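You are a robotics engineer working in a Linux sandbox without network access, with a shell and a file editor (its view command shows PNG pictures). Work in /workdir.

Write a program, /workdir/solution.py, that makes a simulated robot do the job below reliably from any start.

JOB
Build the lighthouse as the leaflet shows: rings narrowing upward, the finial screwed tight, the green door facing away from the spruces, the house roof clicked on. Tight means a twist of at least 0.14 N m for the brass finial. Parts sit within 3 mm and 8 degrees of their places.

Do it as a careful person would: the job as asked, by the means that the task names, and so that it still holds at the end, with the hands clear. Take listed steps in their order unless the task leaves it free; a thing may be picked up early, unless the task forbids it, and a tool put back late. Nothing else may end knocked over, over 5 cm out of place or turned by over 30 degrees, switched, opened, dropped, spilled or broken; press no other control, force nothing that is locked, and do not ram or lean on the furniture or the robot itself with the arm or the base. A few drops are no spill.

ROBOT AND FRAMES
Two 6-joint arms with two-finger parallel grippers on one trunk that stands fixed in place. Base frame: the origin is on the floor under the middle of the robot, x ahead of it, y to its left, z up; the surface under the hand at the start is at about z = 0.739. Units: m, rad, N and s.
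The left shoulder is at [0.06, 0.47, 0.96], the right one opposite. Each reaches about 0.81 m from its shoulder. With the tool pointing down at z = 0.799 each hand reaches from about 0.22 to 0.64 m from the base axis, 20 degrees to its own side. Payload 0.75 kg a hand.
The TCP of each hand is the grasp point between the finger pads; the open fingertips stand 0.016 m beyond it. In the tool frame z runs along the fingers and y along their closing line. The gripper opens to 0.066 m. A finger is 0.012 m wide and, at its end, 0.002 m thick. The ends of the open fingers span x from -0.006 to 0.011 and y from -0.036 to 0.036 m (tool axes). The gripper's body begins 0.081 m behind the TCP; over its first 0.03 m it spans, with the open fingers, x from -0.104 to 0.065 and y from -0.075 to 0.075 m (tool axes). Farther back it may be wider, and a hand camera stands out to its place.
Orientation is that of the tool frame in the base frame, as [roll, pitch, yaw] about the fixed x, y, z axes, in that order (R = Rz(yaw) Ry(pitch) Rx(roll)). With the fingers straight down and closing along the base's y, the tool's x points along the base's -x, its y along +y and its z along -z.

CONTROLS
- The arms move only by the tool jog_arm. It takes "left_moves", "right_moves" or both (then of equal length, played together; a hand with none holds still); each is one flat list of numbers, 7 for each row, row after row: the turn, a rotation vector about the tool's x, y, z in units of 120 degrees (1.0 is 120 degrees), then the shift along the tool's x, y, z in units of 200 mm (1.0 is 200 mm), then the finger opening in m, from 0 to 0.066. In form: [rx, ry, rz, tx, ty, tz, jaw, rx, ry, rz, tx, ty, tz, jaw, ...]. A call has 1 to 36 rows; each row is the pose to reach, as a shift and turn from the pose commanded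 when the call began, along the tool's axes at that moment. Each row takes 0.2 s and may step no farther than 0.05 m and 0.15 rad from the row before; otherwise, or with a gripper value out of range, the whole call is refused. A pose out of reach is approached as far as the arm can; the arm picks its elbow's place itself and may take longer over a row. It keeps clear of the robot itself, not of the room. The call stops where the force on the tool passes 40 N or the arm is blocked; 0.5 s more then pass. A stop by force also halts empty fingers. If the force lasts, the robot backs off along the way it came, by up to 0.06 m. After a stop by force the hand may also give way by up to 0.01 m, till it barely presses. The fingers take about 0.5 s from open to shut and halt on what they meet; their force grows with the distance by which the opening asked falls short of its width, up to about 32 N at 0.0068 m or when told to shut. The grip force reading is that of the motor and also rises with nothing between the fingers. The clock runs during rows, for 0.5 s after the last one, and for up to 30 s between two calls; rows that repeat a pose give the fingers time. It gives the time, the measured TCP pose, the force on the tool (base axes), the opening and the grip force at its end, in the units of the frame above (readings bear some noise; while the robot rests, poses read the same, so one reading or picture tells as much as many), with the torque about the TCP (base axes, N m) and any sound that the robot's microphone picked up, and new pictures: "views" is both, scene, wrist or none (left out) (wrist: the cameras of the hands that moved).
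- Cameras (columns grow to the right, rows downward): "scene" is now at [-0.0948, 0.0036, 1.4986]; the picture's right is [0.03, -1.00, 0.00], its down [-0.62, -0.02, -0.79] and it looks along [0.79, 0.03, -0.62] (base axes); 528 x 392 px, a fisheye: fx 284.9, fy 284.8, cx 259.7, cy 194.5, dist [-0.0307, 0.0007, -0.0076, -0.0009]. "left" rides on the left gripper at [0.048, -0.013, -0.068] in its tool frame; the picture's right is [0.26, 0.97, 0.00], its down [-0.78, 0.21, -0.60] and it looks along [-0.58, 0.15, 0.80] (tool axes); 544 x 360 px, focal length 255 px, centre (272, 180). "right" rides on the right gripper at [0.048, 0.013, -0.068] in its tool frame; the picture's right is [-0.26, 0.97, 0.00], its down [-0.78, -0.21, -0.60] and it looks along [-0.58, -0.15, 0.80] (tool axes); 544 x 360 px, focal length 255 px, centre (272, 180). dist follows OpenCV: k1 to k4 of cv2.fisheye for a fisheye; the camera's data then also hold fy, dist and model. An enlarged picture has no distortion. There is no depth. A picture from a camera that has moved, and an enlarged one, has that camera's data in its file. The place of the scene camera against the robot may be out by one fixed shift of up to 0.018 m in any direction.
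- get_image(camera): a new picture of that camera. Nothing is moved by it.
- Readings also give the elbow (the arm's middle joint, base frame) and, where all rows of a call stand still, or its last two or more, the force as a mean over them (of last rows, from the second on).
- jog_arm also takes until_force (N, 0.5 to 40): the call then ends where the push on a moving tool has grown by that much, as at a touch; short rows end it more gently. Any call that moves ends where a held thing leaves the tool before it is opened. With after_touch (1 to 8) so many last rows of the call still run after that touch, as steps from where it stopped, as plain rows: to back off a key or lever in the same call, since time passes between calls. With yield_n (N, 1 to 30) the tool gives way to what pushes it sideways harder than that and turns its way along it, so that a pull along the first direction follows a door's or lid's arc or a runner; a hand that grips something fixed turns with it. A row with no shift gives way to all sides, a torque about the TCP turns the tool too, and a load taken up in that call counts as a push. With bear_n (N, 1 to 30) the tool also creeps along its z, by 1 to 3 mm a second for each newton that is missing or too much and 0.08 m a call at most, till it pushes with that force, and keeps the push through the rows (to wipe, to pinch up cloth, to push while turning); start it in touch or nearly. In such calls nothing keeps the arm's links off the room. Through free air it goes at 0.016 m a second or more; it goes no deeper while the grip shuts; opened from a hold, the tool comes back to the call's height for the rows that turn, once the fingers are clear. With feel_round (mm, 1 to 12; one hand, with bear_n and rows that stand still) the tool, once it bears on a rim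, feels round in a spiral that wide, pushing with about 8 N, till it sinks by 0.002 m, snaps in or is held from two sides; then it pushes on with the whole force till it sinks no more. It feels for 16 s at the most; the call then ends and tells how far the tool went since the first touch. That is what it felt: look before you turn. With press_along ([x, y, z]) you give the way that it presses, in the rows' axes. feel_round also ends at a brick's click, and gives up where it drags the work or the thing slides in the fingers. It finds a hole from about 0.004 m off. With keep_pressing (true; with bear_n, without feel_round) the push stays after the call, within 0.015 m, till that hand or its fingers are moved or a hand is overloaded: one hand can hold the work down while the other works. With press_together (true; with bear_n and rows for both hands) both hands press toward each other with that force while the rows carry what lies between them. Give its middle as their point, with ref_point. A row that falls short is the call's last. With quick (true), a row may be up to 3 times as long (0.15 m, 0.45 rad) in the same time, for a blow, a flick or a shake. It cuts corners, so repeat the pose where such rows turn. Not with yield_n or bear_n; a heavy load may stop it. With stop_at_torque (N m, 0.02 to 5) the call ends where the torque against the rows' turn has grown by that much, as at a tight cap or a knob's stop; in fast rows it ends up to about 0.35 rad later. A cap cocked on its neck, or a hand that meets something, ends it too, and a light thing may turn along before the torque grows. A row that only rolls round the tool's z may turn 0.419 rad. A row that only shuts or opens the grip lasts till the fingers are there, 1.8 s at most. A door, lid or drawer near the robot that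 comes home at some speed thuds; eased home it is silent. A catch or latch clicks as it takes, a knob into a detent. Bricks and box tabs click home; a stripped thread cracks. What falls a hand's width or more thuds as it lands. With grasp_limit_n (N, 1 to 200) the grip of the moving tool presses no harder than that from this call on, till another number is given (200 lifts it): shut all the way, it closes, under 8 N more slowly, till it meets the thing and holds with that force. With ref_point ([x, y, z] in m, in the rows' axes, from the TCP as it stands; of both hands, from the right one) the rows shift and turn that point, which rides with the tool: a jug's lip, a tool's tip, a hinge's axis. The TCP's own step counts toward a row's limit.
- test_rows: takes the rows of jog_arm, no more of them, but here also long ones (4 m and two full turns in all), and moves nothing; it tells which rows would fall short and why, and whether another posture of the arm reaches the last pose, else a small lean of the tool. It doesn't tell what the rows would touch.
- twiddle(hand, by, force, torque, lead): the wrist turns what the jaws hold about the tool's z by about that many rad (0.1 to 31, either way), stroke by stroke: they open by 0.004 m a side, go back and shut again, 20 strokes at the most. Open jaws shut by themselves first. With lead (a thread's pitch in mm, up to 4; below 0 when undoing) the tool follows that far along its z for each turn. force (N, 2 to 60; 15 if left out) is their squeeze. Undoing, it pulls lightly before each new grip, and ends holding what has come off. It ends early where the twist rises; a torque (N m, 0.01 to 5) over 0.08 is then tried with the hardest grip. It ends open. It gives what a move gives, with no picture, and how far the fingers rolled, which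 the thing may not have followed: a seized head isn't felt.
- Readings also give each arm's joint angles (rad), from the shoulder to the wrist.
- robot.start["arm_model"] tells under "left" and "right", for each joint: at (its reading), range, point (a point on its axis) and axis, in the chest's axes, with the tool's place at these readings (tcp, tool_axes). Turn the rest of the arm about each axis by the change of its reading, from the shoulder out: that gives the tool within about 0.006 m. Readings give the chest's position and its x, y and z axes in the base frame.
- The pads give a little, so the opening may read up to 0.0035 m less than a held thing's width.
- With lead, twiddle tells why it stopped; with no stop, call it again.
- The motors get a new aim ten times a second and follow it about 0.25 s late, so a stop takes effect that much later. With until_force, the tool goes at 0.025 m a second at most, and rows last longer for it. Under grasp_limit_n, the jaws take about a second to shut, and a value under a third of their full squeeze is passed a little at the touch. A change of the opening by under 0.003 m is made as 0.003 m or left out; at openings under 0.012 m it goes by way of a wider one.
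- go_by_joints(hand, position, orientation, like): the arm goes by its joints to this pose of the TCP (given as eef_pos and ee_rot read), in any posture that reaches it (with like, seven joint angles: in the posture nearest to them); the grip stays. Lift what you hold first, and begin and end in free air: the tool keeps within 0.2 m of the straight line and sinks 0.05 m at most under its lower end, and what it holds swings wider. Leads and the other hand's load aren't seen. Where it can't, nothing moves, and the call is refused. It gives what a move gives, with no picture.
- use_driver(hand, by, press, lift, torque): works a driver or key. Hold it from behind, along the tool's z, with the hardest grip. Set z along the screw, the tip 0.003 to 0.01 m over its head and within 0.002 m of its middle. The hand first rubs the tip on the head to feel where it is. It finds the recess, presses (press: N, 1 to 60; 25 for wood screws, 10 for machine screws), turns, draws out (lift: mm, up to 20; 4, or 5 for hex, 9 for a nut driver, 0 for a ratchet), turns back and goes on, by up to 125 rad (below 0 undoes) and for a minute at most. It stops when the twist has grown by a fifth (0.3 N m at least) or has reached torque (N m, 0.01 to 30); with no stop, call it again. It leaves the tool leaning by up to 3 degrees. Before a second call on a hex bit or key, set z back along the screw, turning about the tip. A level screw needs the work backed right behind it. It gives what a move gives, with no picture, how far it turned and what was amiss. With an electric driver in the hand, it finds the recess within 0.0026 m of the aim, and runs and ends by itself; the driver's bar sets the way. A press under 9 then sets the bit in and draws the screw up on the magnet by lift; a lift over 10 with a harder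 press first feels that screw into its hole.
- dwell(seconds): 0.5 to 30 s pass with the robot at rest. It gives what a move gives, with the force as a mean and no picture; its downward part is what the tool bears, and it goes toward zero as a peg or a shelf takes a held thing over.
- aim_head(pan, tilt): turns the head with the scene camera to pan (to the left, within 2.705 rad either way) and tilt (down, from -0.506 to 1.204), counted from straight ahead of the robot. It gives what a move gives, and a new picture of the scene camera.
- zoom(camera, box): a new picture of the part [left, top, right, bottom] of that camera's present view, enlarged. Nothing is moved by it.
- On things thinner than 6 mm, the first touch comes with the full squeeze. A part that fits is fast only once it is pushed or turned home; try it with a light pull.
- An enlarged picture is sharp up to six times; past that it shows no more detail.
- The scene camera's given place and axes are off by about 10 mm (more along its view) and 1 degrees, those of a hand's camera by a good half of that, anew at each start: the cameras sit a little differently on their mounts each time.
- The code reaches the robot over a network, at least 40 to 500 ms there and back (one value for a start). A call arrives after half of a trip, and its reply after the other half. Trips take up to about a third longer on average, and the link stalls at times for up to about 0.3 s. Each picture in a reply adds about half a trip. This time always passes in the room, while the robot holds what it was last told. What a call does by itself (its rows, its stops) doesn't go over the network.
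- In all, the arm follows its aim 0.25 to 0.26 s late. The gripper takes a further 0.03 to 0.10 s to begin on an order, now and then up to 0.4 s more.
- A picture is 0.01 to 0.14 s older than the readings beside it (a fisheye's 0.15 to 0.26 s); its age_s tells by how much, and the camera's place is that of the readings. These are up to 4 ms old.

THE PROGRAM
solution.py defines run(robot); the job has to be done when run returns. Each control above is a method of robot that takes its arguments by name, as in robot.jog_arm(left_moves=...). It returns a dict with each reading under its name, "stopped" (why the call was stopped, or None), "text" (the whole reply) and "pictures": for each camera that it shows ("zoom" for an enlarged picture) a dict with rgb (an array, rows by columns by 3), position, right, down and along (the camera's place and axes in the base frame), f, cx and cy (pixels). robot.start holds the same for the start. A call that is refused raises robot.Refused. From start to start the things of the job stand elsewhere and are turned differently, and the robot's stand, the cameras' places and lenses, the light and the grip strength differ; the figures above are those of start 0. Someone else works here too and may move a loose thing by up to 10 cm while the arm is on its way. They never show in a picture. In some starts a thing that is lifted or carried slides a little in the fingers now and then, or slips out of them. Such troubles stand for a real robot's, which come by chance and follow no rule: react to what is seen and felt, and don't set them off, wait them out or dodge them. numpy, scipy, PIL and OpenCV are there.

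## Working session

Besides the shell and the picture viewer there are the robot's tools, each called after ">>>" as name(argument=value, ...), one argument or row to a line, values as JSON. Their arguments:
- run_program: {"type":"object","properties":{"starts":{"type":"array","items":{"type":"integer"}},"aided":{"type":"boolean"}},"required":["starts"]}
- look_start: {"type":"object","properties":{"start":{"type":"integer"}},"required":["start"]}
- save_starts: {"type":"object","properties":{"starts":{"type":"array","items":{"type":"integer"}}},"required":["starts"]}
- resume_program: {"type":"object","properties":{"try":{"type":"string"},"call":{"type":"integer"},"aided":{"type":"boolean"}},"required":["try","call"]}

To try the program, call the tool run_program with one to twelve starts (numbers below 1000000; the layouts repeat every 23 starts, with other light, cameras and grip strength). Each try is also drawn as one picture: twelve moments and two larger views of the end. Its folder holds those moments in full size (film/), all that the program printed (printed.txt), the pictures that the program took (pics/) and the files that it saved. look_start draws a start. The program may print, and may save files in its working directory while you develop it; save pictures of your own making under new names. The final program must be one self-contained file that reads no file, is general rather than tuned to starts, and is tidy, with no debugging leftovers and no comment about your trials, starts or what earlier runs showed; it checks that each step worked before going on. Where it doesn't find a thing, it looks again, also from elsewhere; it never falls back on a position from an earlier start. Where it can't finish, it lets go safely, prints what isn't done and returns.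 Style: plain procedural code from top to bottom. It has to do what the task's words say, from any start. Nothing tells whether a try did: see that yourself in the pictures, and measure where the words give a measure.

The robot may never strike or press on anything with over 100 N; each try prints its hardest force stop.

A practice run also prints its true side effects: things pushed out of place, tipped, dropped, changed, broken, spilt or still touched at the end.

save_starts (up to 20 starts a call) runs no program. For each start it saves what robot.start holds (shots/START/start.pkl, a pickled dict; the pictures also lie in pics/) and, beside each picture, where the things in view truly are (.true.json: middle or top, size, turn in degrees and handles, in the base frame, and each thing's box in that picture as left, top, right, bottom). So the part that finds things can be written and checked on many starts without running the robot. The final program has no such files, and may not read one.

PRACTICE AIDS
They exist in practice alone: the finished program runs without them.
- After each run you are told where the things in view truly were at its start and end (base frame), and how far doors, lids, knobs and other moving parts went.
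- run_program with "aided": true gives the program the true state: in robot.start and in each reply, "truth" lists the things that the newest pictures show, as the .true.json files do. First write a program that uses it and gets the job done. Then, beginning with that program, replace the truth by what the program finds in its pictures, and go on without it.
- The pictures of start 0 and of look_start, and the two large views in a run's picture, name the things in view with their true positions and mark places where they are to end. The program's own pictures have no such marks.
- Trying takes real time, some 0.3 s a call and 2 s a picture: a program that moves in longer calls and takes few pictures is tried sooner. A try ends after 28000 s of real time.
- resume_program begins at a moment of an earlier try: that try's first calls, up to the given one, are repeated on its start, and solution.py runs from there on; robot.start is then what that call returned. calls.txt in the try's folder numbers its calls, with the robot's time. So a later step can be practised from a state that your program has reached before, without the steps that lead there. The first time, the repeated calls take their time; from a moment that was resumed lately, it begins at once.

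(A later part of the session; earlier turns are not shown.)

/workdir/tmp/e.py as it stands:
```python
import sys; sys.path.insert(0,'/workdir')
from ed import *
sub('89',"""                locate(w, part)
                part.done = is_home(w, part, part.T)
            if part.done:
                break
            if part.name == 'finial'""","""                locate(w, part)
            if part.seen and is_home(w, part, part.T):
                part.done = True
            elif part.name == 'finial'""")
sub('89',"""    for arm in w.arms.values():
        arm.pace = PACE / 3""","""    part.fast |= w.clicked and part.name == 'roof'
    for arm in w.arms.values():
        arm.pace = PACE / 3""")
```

>>> resume_program(
  try="031_start42",
  call=194,
  aided=true,
)

```text
start 42: the program ran to its end; ended at 489 s after 17 calls; force stops 0; side effects: none; picture: runs/040_start42/film.png
truly, at the start (base frame, m): granite ledge middle [0.523, -0.04, 0.85], turned -174.0 degrees; tower plinth middle [0.422, 0.166, 0.762], turned -111.0 degrees; large red ring middle [0.548, 0.265, 0.768], turned -88.0 degrees; large white ring middle [0.393, 0.405, 0.751], turned 11.0 degrees; medium red ring middle [0.599, 0.107, 0.751], turned 152.0 degrees; medium white ring middle [0.453, 0.269, 0.768], turned -54.0 degrees; small red ring middle [0.607, 0.345, 0.768], turned 102.0 degrees; small white ring middle [0.511, 0.17, 0.768], turned -176.0 degrees; railed gallery middle [0.545, 0.345, 0.768], turned -88.0 degrees; amber lens middle [0.38, -0.253, 0.752], turned 73.0 degrees; lantern window middle [0.424, -0.342, 0.754], turned -45.0 degrees; lantern dome middle [0.612, 0.226, 0.768], turned 154.0 degrees; keeper house middle [0.547, -0.249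, 0.775], turned 20.0 degrees; brick chimney middle [0.453, -0.285, 0.774], turned -106.0 degrees; oil shed middle [0.633, -0.46, 0.759], turned 13.0 degrees; toy spruce middle [0.598, -0.185, 0.776], turned 25.0 degrees
truly, at the end (base frame, m): granite ledge middle [0.39, -0.014, 0.85], turned 138.0 degrees; tower plinth middle [0.422, 0.166, 0.762], turned -111.0 degrees; large red ring middle [0.548, 0.265, 0.768], turned -88.0 degrees; large white ring middle [0.393, 0.405, 0.751], turned 11.0 degrees; medium red ring middle [0.599, 0.107, 0.751], turned 152.0 degrees; medium white ring middle [0.453, 0.269, 0.768], turned -54.0 degrees; small red ring middle [0.607, 0.345, 0.768], turned 102.0 degrees; small white ring middle [0.511, 0.17, 0.768], turned -176.0 degrees; railed gallery middle [0.545, 0.345, 0.768], turned -88.0 degrees; amber lens middle [0.38, -0.253, 0.752], turned 73.0 degrees; lantern dome middle [0.612, 0.226, 0.768], turned 154.0 degrees; keeper house middle [0.547, -0.249, 0.775], turned 20.0 degrees; oil shed middle [0.633, -0.46, 0.759], turned 13.0 degrees; toy spruce middle [0.598, -0.185, 0.776], turned 25.0 degrees; toy spruce middle [0.667, -0.345, 0.782], turned -88.0 degrees; fog bell middle [0.393, 0.037, 0.769], turned 148.0 degrees
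18 calls 31s cpu 2s 193MB;
```

```bash
cd /workdir && grep CYC runs/040_start42/trace.txt | cut -d' ' -f3-6 | cut -c1-200
```

```text
0 16.7 1,1,3y78t2 -
```

```bash
cd /workdir && ls && wc -l src/*.py && cat mk.sh
```

```text
cp.py
ct.py
data
dev.py
dl.py
ed.py
exp
fin.py
fs.sh
hp.py
ims.py
keep.sh
lg.py
mims.py
mk.sh
mont.py
par.json
par.sh
pics
pics.py
rp.py
runs
shapes_dev.py
shots
solution.py
src
st.py
start0
tl.py
tmp
tt.sh
    83 src/10_geometry.py
    95 src/20_mesh.py
   166 src/22_kit.py
    48 src/25_colour.py
   189 src/30_fit.py
    71 src/40_arm.py
   102 src/42_room.py
   140 src/45_motion.py
   202 src/50_survey.py
   208 src/52_parts.py
   126 src/55_calibrate.py
   164 src/60_plan.py
   269 src/70_handle.py
    57 src/71_sweep.py
    39 src/72_press.py
    78 src/75_screw.py
    82 src/80_tow.py
    85 src/89_world.py
  2204 total
#!/bin/bash
# mk.sh [exp] : build solution.py from src (+ exp/head.py + exp/NAME.py)
cd /workdir; cat src/*.py > solution.py
[ -n "$1" ] && cat exp/head.py $(for e in "$@"; do echo exp/$e.py; done) >> solution.py
python3 -c "import solution"
```

```bash
cd /workdir && cat src/22_kit.py src/60_plan.py
```

```text
# ---------------------------------------------------------------- the kit, in mm at full size

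USUAL_SIZE = 0.96
DECK, ROD_STEP, ROD_TOP, POCKET_DEPTH, MAT_THICKNESS = 22.6, 216.6, 227, 5, 18
ROD, BELL_HOLE, HOUSE_POCKET, SHED_POCKET = (-79, 31.4), (-63, -56.6), (11, -26.6), (87, -38.6)
SPRUCE_HOLES = [(11, 59.4), (59, 57.4), (99, 23.4)]


def ledge_mesh():
    corners = [(-125.3, 57.6), (-128.7, -33.2), (-93.1, -82.4), (18.5, -88.4), (111.4, -74.7), (128.8, -17.4),
               (123.1, 51.2), (74.9, 87.4), (-70.4, 89.5)]
    levels = [(0, 0, 3.8), (1, 0, 3.8), (1, 0, DECK - 2.5), (1, 1.75, DECK), (0, 0, DECK)]
    slab = loft([np.insert(k * rounded(corners, 20, inset), 2, z, 1) for k, inset, z in levels], [SHADE, SHADE, STONE, STONE])
    holes = [lathe([(0, DECK), (8.5, DECK), (6.5, DECK - 1), (0, DECK - 1)], [STONE, STONE, DARK], at, 16)
             for at in [BELL_HOLE, *SPRUCE_HOLES]]
    floor = DECK - POCKET_DEPTH
    pockets = [block([(0, 0, DECK), (l + 2, w + 2, DECK), (l, w, DECK - 1), (l, w, floor), (0, 0, floor)],
                     [STONE, STONE, SHADE, SHADE], at) for l, w, at in ((57.6, 41.4, HOUSE_POCKET), (31.8, 25.5, SHED_POCKET))]
    return join(slab, MAST, *map(dent, holes + pockets))


def mat_mesh():
    mesh = block([(0, 0, 0), (255, 255, 0), (255, 255, MAT_THICKNESS), (0, 0, MAT_THICKNESS)], [DARK, DARK, MAT])
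    return showing(mesh, mesh['V'][mesh['edges'], 2].min(1) > 0)


def leaflet_mesh(a, b):
    """The leaflet on its stand, leaning back from the line between a and b."""
    back = unit(np.cross(b - a, Z))
    ring = np.array([0 * Z, 280 * Z + 150 * back, 170 * back])
    return loft([end / MM + ring * k + ring.mean(0) * (1 - k) for end, k in ((a, 0), (a, 1), (b, 1), (b, 0))], SHADE)


def fingers_mesh(gap):
    sections = [(-66, -25, 30, 6.3, 28), (-57, -25, 32, 6.3, 28), (-42.6, -21.1, 20.7, 5.1, 26.3), (16, -1.3, 8.9, 0, 0.5)]
    rings = np.array([[(a, inner, z), (b, inner, z), (b, outer, z), (a, outer, z)] for z, a, b, inner, outer in sections])
    rings = np.array([rings[0] * 0 + rings[0].mean(0), *rings, rings[0] * 0 + rings[-1].mean(0)]) + Y * gap / 2 / MM
    mesh = join(loft(rings, DARK), loft(rings[:, ::-1] * [1, -1, 1], DARK))
    return {**mesh, 'sharp': mesh['sharp'] & False}


def house_mesh():
    walls = block([(0, 0, 0.3), (56, 40, 0.3), (56, 40, 35.8), (30.8, 18.6, 35.8), (30.8, 18.6, 26), (0, 0, 26)], WHITE)
    windows = [patch(side * x, y, 21, 7.7, 11, DARK) for side in (-1, 1) for x, y in ((16, -20.1), (12, 20.1))]
    return join(walls, patch(0, -20.1, 14, 10.8, 24, GREEN), *windows)


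def shed_mesh():
    walls = block([(0, 0, 0), (30, 24, 0), (30, 24, 24), (0, 0, 24)], WHITE)
    doors = [patch(0, y, 9.1, 5.6, 16.8, RED) for y in (-12.5, 12.5)]
    return join(walls, *doors, prism([(-14, 24), (14, 24), (14, 26.7), (0, 37), (-14, 26.7)], 31, BLACK))


def roof_mesh():
    body = prism([(-23, 0), (23, 0), (23, 7.7), (0, 23.4), (-23, 7.7)], 58, RED)
    mouth = np.array([(1, 0, 23.4), (1, 1, 19), (-1, 1, 19), (-1, 0, 23.4), (-1, -1, 19), (1, -1, 19)]) * [6.45, 6.45, 1]
    flue = loft([mouth * 0 + Z * 23.4, mouth, mouth * [1, 1, 0] + Z * 5, mouth * 0 + Z * 5], RED)
    flue['N'][:6] *= -1
    flue['sharp'] &= flue['sides'].max(1) >= 6
    return join(body, flue, block([(0, 0, -8), (30, 18, -8), (30, 18, 0), (0, 0, 0)], RED))


def window_mesh():
    bars = [lathe([(0, 2), (0.1, 2), (0.1, 26), (0, 26)], WIRE, 16.8 * about_z[:2], 3)
            for about_z in (turn(Z * k * np.pi / 4)[0] for k in range(8))]
    return join(hoop(33.8, 1.2), hoop(33.8, 26.8), *bars, *(hoop(d, z, GLASS) for d in (28, 34) for z in (0, 28)))


def ring_mesh(k):
    return tube([(54 - 2.8 * k, 0.3), (51.2 - 2.8 * k, 20.7)], (RED, WHITE)[k % 2])


MAST = lathe([(0, DECK), (9.8, DECK), (9.8, 211.9), (5.8, ROD_STEP), (5.8, 226), (3.8, ROD_TOP), (0, ROD_TOP)], BRASS, ROD, 24)
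LEDGE = ledge_mesh()
PAD = mat_mesh()
LEDGE_RIM, PAD_RIM = (ConvexHull(mesh['V'][:, :2]).equations for mesh in (LEDGE, PAD))
RINGS = [f'{size} {colour} ring' for size in ('large', 'medium', 'small') for colour in ('red', 'white')]
MESHES = {
    'bell post': lathe([(0, 0), (4.2, 0), (6.2, 1), (6.2, 12), (16, 12), (16, 31.6), (9, 35), (5.2, 35), (5.2, 41.5), (21.6, 41.5),
                        (15.7, 45.7), (12.5, 55.3), (5.7, 59.4), (0, 59.4)], [WOOD] * 3 + [WHITE] * 4 + [BLACK] + [BRASS] * 5, n=24),
    'spruce': lathe([(0, 0), (4.4, 0), (6.2, 1), (6.2, 12), (11, 12), (11, 19.2), (28, 19.2), (28, 29.3), (18.6, 39.3), (23, 39.3),
                     (22.2, 45.3), (13.2, 55.2), (16, 55.2), (1.8, 73.6), (0, 73.6)], [WOOD] * 3 + [BARK] * 2 + [GREEN] * 9, n=24),
    'shed': shed_mesh(),
    'house': house_mesh(),
    'roof': roof_mesh(),
    'chimney': block([(0, 0, 0), (11.7, 11.7, 0), (11.7, 11.7, 34), (7.1, 7.1, 34), (0, 0, 34)], [BRICK] * 3 + [BLACK]),
    'plinth': tube([(58, 0.5), (55.5, 11.7)], GREY),
    **{name: ring_mesh(k) for k, name in enumerate(RINGS)},
    'gallery': join(tube([(51.4, 0), (53, 8)], [BLACK, DARK] * 2), hoop(51, 13.4), hoop(51, 18.4)),
    'lens': tube([(24.4, 0.3), (26, 6), (26, 18), (24.4, 23.7)], AMBER),
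    'window': window_mesh(),
    'dome': creased(tube([(42, 0.3), (42, 8), (19.1, 19.8)], RED), 8),
    'finial': lathe([(0, 9), (7, 9), (7, 0), (22, 0), (22, 11), (7.5, 12.9), (11.6, 14.8), (13.8, 18.6), (11.9, 22.1), (6.9, 24.6),
                     (0, 25.5)], [SHEEN] * 4 + [BRASS] * 6),
}
BLURRED = {**MESHES, 'gallery': lathe([(0, 0), (53, 0), (53, 19.5), (0, 19.5)], [BLACK, DARK, BLACK])}


# ---------------------------------------------------------------- the parts, in the leaflet's order

ROUND = 24
PEGGED = ('bell post', 'spruce', 'roof')
FASTENED = ('roof', 'finial')
ANY_ORDER = ('bell post', 'spruce', 'shed', 'house')  # these share one step of the leaflet
REVERSIBLE = ('plinth', 'lens', 'window')  # these look the same either way up
UNCLEAR_END_ON = dict(window=2.5, finial=1)  # costs of the grasps in which the hand's camera looks along these parts
HOUSE_FOOT = DECK - POCKET_DEPTH
# Name, place on the ledge, height there, depth of its socket, turns that leave it as it was,
# and grips (closing axis, width, height, reluctance).
STEPS = [
    ('bell post', BELL_HOLE, DECK - 12, 12, ROUND, [(Y, 16, 23, 0), (Y, 18, 45, 3)]),
    *[('spruce', hole, DECK - 12, 12, ROUND, [(Y, 28, 25, 0), (Y, 22.6, 42, 1.5), (Y, 15, 57, 4)]) for hole in SPRUCE_HOLES],
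    ('shed', SHED_POCKET, HOUSE_FOOT, POCKET_DEPTH, 2, [(X, 30.5, 17, 0), (Y, 28, 25, 1), (Z, 37, 18.5, 2)]),
    ('house', HOUSE_POCKET, HOUSE_FOOT, POCKET_DEPTH, 1, [(Y, 40, 20, 0), (X, 56, 20, 0), (Z, 36, 18, 2)]),
    ('roof', HOUSE_POCKET, HOUSE_FOOT + 36, 8, 2, [(X, 58, 9, 0), (Y, 46, 4, 1)]),
    ('chimney', HOUSE_POCKET, HOUSE_FOOT + 43.3, 16, 4, [(Y, 11.7, 26, 0), (Y, 11.7, 14, 1), (Z, 34, 17, 2)]),
    ('plinth', ROD, DECK, 0, ROUND, [(Y, 57, 6, 0)]),
    *[(name, ROD, DECK + 12 + 21 * k, 0, ROUND, [(Y, 53 - 2.8 * k, 10, 0)]) for k, name in enumerate(RINGS)],
    ('gallery', ROD, DECK + 138, 0, ROUND, [(Y, 53, 6, 0)]),
    ('lens', ROD, DECK + 146, 0, ROUND, [(Y, 26, 14, 0), (Z, 24, 12, 2)]),
    ('window', ROD, DECK + 146, 24, ROUND, [(Y, 34, 17, 0), (Z, 28, 14, 4)]),
    ('dome', ROD, DECK + 174, 0, ROUND, [(Y, 42, 3, 0)]),
    ('finial', ROD, DECK + 194, 10, ROUND, [(Y, 22, 5.5, 0), (Y, 13.6, 18.6, 3), (Z, 25, 12.5, 5)]),
]


def faces_of(V, is_round):
    """The directions that point down when corners V, given from their centre of weight, rest firmly on a table."""
    normals = ConvexHull(V).equations[:, :3]
    if is_round:
        normals = np.outer(norm(normals[:, :2], axis=1), X) + normals * Z
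    tipped = about(2, np.arange(8) * np.pi / 4) @ unit(Z + 0.5 * X)
    faces = []
    for n in sorted(normals, key=lambda n: (V @ n).max()):
        if all(n @ face < 0.98 for face in faces) and (V @ shortest_turn(Z, n) @ tipped.T).max(0).min() > (V @ n).max() - 0.3 * MM:
            faces.append(n)
    return faces


def new_part(step, size):
    name, at, height, socket, turns, grips = step
    mesh, blurred = (dict(meshes[name], V=meshes[name]['V'] * size) for meshes in (MESHES, BLURRED))
    a, b, c = mesh['V'][mesh['F']].transpose(1, 0, 2)
    area = norm(np.cross(b - a, c - a), axis=1)
    middle = area @ (a + b + c) / 3 / area.sum() * Z
    grasps, widths, costs = grasps_of(grips, size)
    costs += UNCLEAR_END_ON.get(name, 0) * (np.abs(grasps[:, 2, :3] @ [-0.55, 0, 0.83]) > 0.92)
    openings = np.minimum(np.ptp(mesh['V'] @ grasps[:, :3, 1].T, axis=0) + 0.012, WIDE)
    faces = [face for face in faces_of(mesh['V'] - middle, turns == ROUND) if face[2] < 0.9 or name not in REVERSIBLE]
    return SimpleNamespace(
        name=name, mesh=mesh, blurred=blurred, middle=middle, radius=norm(mesh['V'] - middle, axis=1).max(),
        paints=np.flatnonzero(np.bincount(mesh['paint'], area * ~np.isin(mesh['paint'], (SHEEN, DARK, GLASS))) > 0.25 * area.sum()),
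        shell=shell(mesh['V'], 2 * MM), faces=faces, round=turns == ROUND,
        seat=np.array([*at, height]) * MM * size, socket=(socket or ROD_STEP - height) * MM * size, on_rod=at == ROD, boxy=height == HOUSE_FOOT,
        turns=pose(about(2, np.arange(turns) * 2 * np.pi / turns)), grasps=grasps, widths=widths, openings=openings, costs=costs,
        T=None, seen=[], missed=[], blocked=0, tries=0, base=None, fast=name not in FASTENED, done=False)


def new_kit(size):
    parts = [new_part(step, size) for step in STEPS]
    for below, part in zip(parts, parts[1:]):
        if (below.seat[:2] == part.seat[:2]).all():
            part.base = below
    return parts


# ---------------------------------------------------------------- choosing grasps

HOVER = 0.018


def grasps_of(grips, size):
    """Poses of the tool in a part's frame, the width that each holds, and a cost for holding less firmly."""
    poses, widths, costs = [], [], []
    for (axis, width, height, reluctance), side, pitch, (depth, higher) in itertools.product(
            grips, (1, -1), np.arange(-150, 180, 7.5), ((5, 0), (11, 0), (11, 2.5), (11, 5), (11, 8), (13, 0))):
        up = X if axis[2] else Z
        R = np.column_stack([np.cross(side * axis, -up), side * axis, -up]) @ about(1, pitch * DEG)
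        poses.append(pose(R, (height * size * Z + higher * up - R @ [3.3, 0, depth]) * MM))
        widths.append(width * size * MM)
        costs.append(reluctance + 0.12 * higher + 0.004 * depth ** 2 + 0.5 * (pitch / 90) ** 2 + 0.06 * max(0, width * size - 48))
    return np.array(poses), np.array(widths), np.array(costs)


def goal_of(w, part):
    """A part's place: on the ledge, or on the house as this really stands."""
    if part.base and part.base.done and not part.on_rod:
        T = part.base.T
        return pose(shortest_turn(T[:3, 2], Z) @ T[:3, :3], apply(T, part.seat - part.base.seat))
    return scaled(w.ledge, 1 / w.size) @ pose(p=part.seat)


def entry(w, part):
    """How far above its place a part comes clear of its socket or the rod."""
    return ROD_TOP * MM * w.size - part.seat[2] if part.on_rod else part.socket


def is_threaded(w, part, T):
    """Whether a part at T may be on the rod or in its socket."""
    off = (T - goal_of(w, part))[:3, 3]
    return norm(off[:2]) < part.radius and off[2] < entry(w, part)


def way_in(T, rise):
    """Tool poses at a grasp T, backed off from it along the fingers, and raised over it."""
    backed = [shifted(T, -back * T[..., :3, 2]) for back in (0, 0.012, 0.028, 0.05)]
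    return np.stack(backed + [shifted(T, share * rise * Z) for share in (0.2, 0.45, 0.7, 1)], -3)


def station(w, part, T, rise=0.04, toll=0.0, seat=None):
    """A pose of a part, with a first estimate of what each hand, grasp and turn of it costs there."""
    tools = T @ part.turns @ part.grasps[:, None]
    corners = np.array([(x, y, z) for x, half, z in ((-112, 25, -97), (65, 4, -62), (0, 75, -72)) for y in (-half, half)]) * MM
    clear = (tools[..., 2, :3] @ corners.T).min(-1) + tools[..., 2, 3] > w.table + 5 * MM
    costs = np.full((2, *clear.shape), np.inf)
    for cost, hand in zip(costs, HANDS):
        q = joints_for(hand, way_in(tools[clear], rise)[:, [0, 3, 5, 7]])
        spare = leeway(q).min(1)
        strain = 6 * np.maximum(0.4 - spare, 0) ** 2 + 0.08 * (q[:, 0, 3] ** 2 + 0.3 * q[:, 0, 5] ** 2)
        if seat and seat.name == 'finial':  # a far-reaching arm is too unsteady for the stud
            strain += 90 * max(norm((T[:3, 3] - SHOULDER[hand])[:2]) - 0.55, 0)
        cost[clear] = np.where(spare > 0, toll + strain + 0.5 * (1 + tools[clear][:, 2, 2]), np.inf)
    return SimpleNamespace(T=T, rise=rise, seat=seat, costs=costs.reshape(-1, len(part.turns)), checked=set())


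def leg_of(part, stop, choice):
    """The hand, the grasp's number and the tool's pose for the cheapest turn of a choice."""
    hand, k = divmod(choice, len(part.grasps))
    return HANDS[hand], k, stop.T @ part.turns[stop.costs[choice].argmin()] @ part.grasps[k]


def check(w, room, part, stop, choice):
    """Adds to the costs of a choice at a station for coming close to things; tells whether it was checked before."""
    known = True
    while (choice, (spin := stop.costs[choice].argmin())) not in stop.checked and np.isfinite(stop.costs[choice, spin]):
        hand, k, T = leg_of(part, stop, choice)
        q = joints_for(hand, way_in(T, stop.rise))
        free = clearance(w, room, hand, q[:1], part.openings[k], enough=0.008)[0]
        if free > 0.5 * MM:
            free = clearance(w, room, hand, q, part.openings[k], enough=0.008).min()
        stop.costs[choice, spin] += 1.5 * MM / free - 0.15 if free > 0.5 * MM and leeway(q).min() > 0 else np.inf
        stop.checked.add((choice, spin))
        known = False
    return known


def cheapest_chain(w, room, part, start, rests, goals):
    """The cheapest series of legs (choice, from, to) that brings a part from start to a goal by way of up to two rests."""
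    stops = [start, *rests, *goals]
    table = np.array([stop.costs.min(1) for stop in stops])
    while True:
        reached, trail, best = np.where(np.arange(len(stops)) == 0, 0, np.inf), [], (np.inf,)
        for legs in range(1, 4 if rests else 2):
            taking = reached[:, None] + table
            putting = taking.min(0) + np.tile(part.costs, 2) + table
            reached = putting.min(1)
            trail.append((taking.argmin(0), putting.argmin(1)))
            end = len(stops) - len(goals) + reached[-len(goals):].argmin()
            best = min(best, (reached[end], legs, end))
            reached[-len(goals):] = np.inf
        if np.isinf(best[0]):
            return np.inf, []
        chain, end = [], best[2]
        for sources, choices in trail[:best[1]][::-1]:
            chain.insert(0, (choices[end], sources[choices[end]], end))
            end = chain[0][1]
        ends = [(choice, k) for choice, *pair in chain for k in pair]
        if all([check(w, room, part, stops[k], choice) for choice, k in ends]):
            return best[0], [(choice, stops[a], stops[b]) for choice, a, b in chain]
        for choice, k in ends:
            table[k, choice] = stops[k].costs[choice].min()


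def free_spots(w, part):
    """Points on the table and near the edges of the mats where a part can be set down with room round it."""
    grid = np.stack(np.meshgrid(np.arange(0.29, 0.6, 0.01), np.arange(-0.5, 0.5, 0.01), w.table), -1).reshape(-1, 3)
    things = [apply(other.T, other.shell) for other in w.parts if other is not part and other.T is not None]
    room = cKDTree(np.concatenate([w.leaflet, *things])[:, :2]).query(grid[:, :2])[0]
    for k, (T, rim, top) in enumerate(slabs(w)):
        beyond = outside(rim, apply(inv(T), grid))
        on_mat = (beyond < -0.6 * part.radius - 0.012) & (k > 0)
        room = np.where(on_mat, room, np.minimum(room, beyond))
        grid[on_mat, 2] += top * w.size
    crowding = 4 * np.maximum(part.radius + 0.045 - room, 0) + (room < part.radius + 0.012)
    wishes = [(0.33, 0), (0.36, 0.25), (0.36, -0.25), *(apply(T, -0.1 * X)[:2] for T in w.mats)]
    return grid[np.unique([np.argmin(norm(grid[:, :2] - wish, axis=1) + crowding) for wish in wishes])]


def rests_for(w, part):
    """Stations at which a part can be set down and taken anew; a peg may stand in another's hole meanwhile."""
    rests = [station(w, part, goal_of(w, other), toll=2, seat=other) for other in w.parts
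             if other is not part and not other.done and other.seat[2] == part.seat[2] and part.round and not part.on_rod]
    for spot, face in itertools.product(free_spots(w, part), part.faces):
        rolls = part.round and abs(face[2]) < 0.9
        for heading in np.arange(0, 360, 30 if rolls or not part.round else 360) * DEG:
            R = about(2, heading) @ shortest_turn(face, -Z)
            T = pose(R, spot - R @ part.middle + Z * ((part.shell - part.middle) @ face).max())
            rests.append(station(w, part, T, toll=1 + 0.5 * rolls))
    return rests


def goals_for(w, part):
    """Stations at a part's place; a part on the rod may be let go above it if the hand has no room."""
    return [station(w, part, shifted(goal_of(w, part), up * Z), entry(w, part) + HOVER - up, 50 * up, part)
            for up in (0, 0.01, 0.025, 0.045, 0.07, 0.1) if up == 0 or up < part.socket - 0.01]


def plan(w, part):
    """The cost and the legs of the best way to bring a part to its place; from near there, it is first lifted clear."""
    rise = max(0.04, is_threaded(w, part, part.T) * (entry(w, part) + HOVER - (part.T - goal_of(w, part))[2, 3]))
    room, start, goals = obstacles(w, part), station(w, part, part.T, rise), goals_for(w, part)
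    cost, chain = cheapest_chain(w, room, part, start, [], goals)
    if cost > 6:
        cost, chain = cheapest_chain(w, room, part, start, rests_for(w, part), goals)
    return cost, chain


def put_hardest_first(w):
    """Sorts the parts whose order is free by what each would cost if it came last."""
    def hardness(part):
        if part.name not in ANY_ORDER:
            return 0
        later = altered(w, parts=[altered(other, T=goal_of(w, other), done=True) if other is not part and other.name in ANY_ORDER else other
                                  for other in w.parts])
        cost = 0 if part.T is None or part.done else plan(later, part)[0]
        return min(cost, 50) + 10 * norm(goal_of(w, part)[:3, 3] - SHOULDER['right'])

    w.parts = sorted(w.parts, key=hardness, reverse=True)
```

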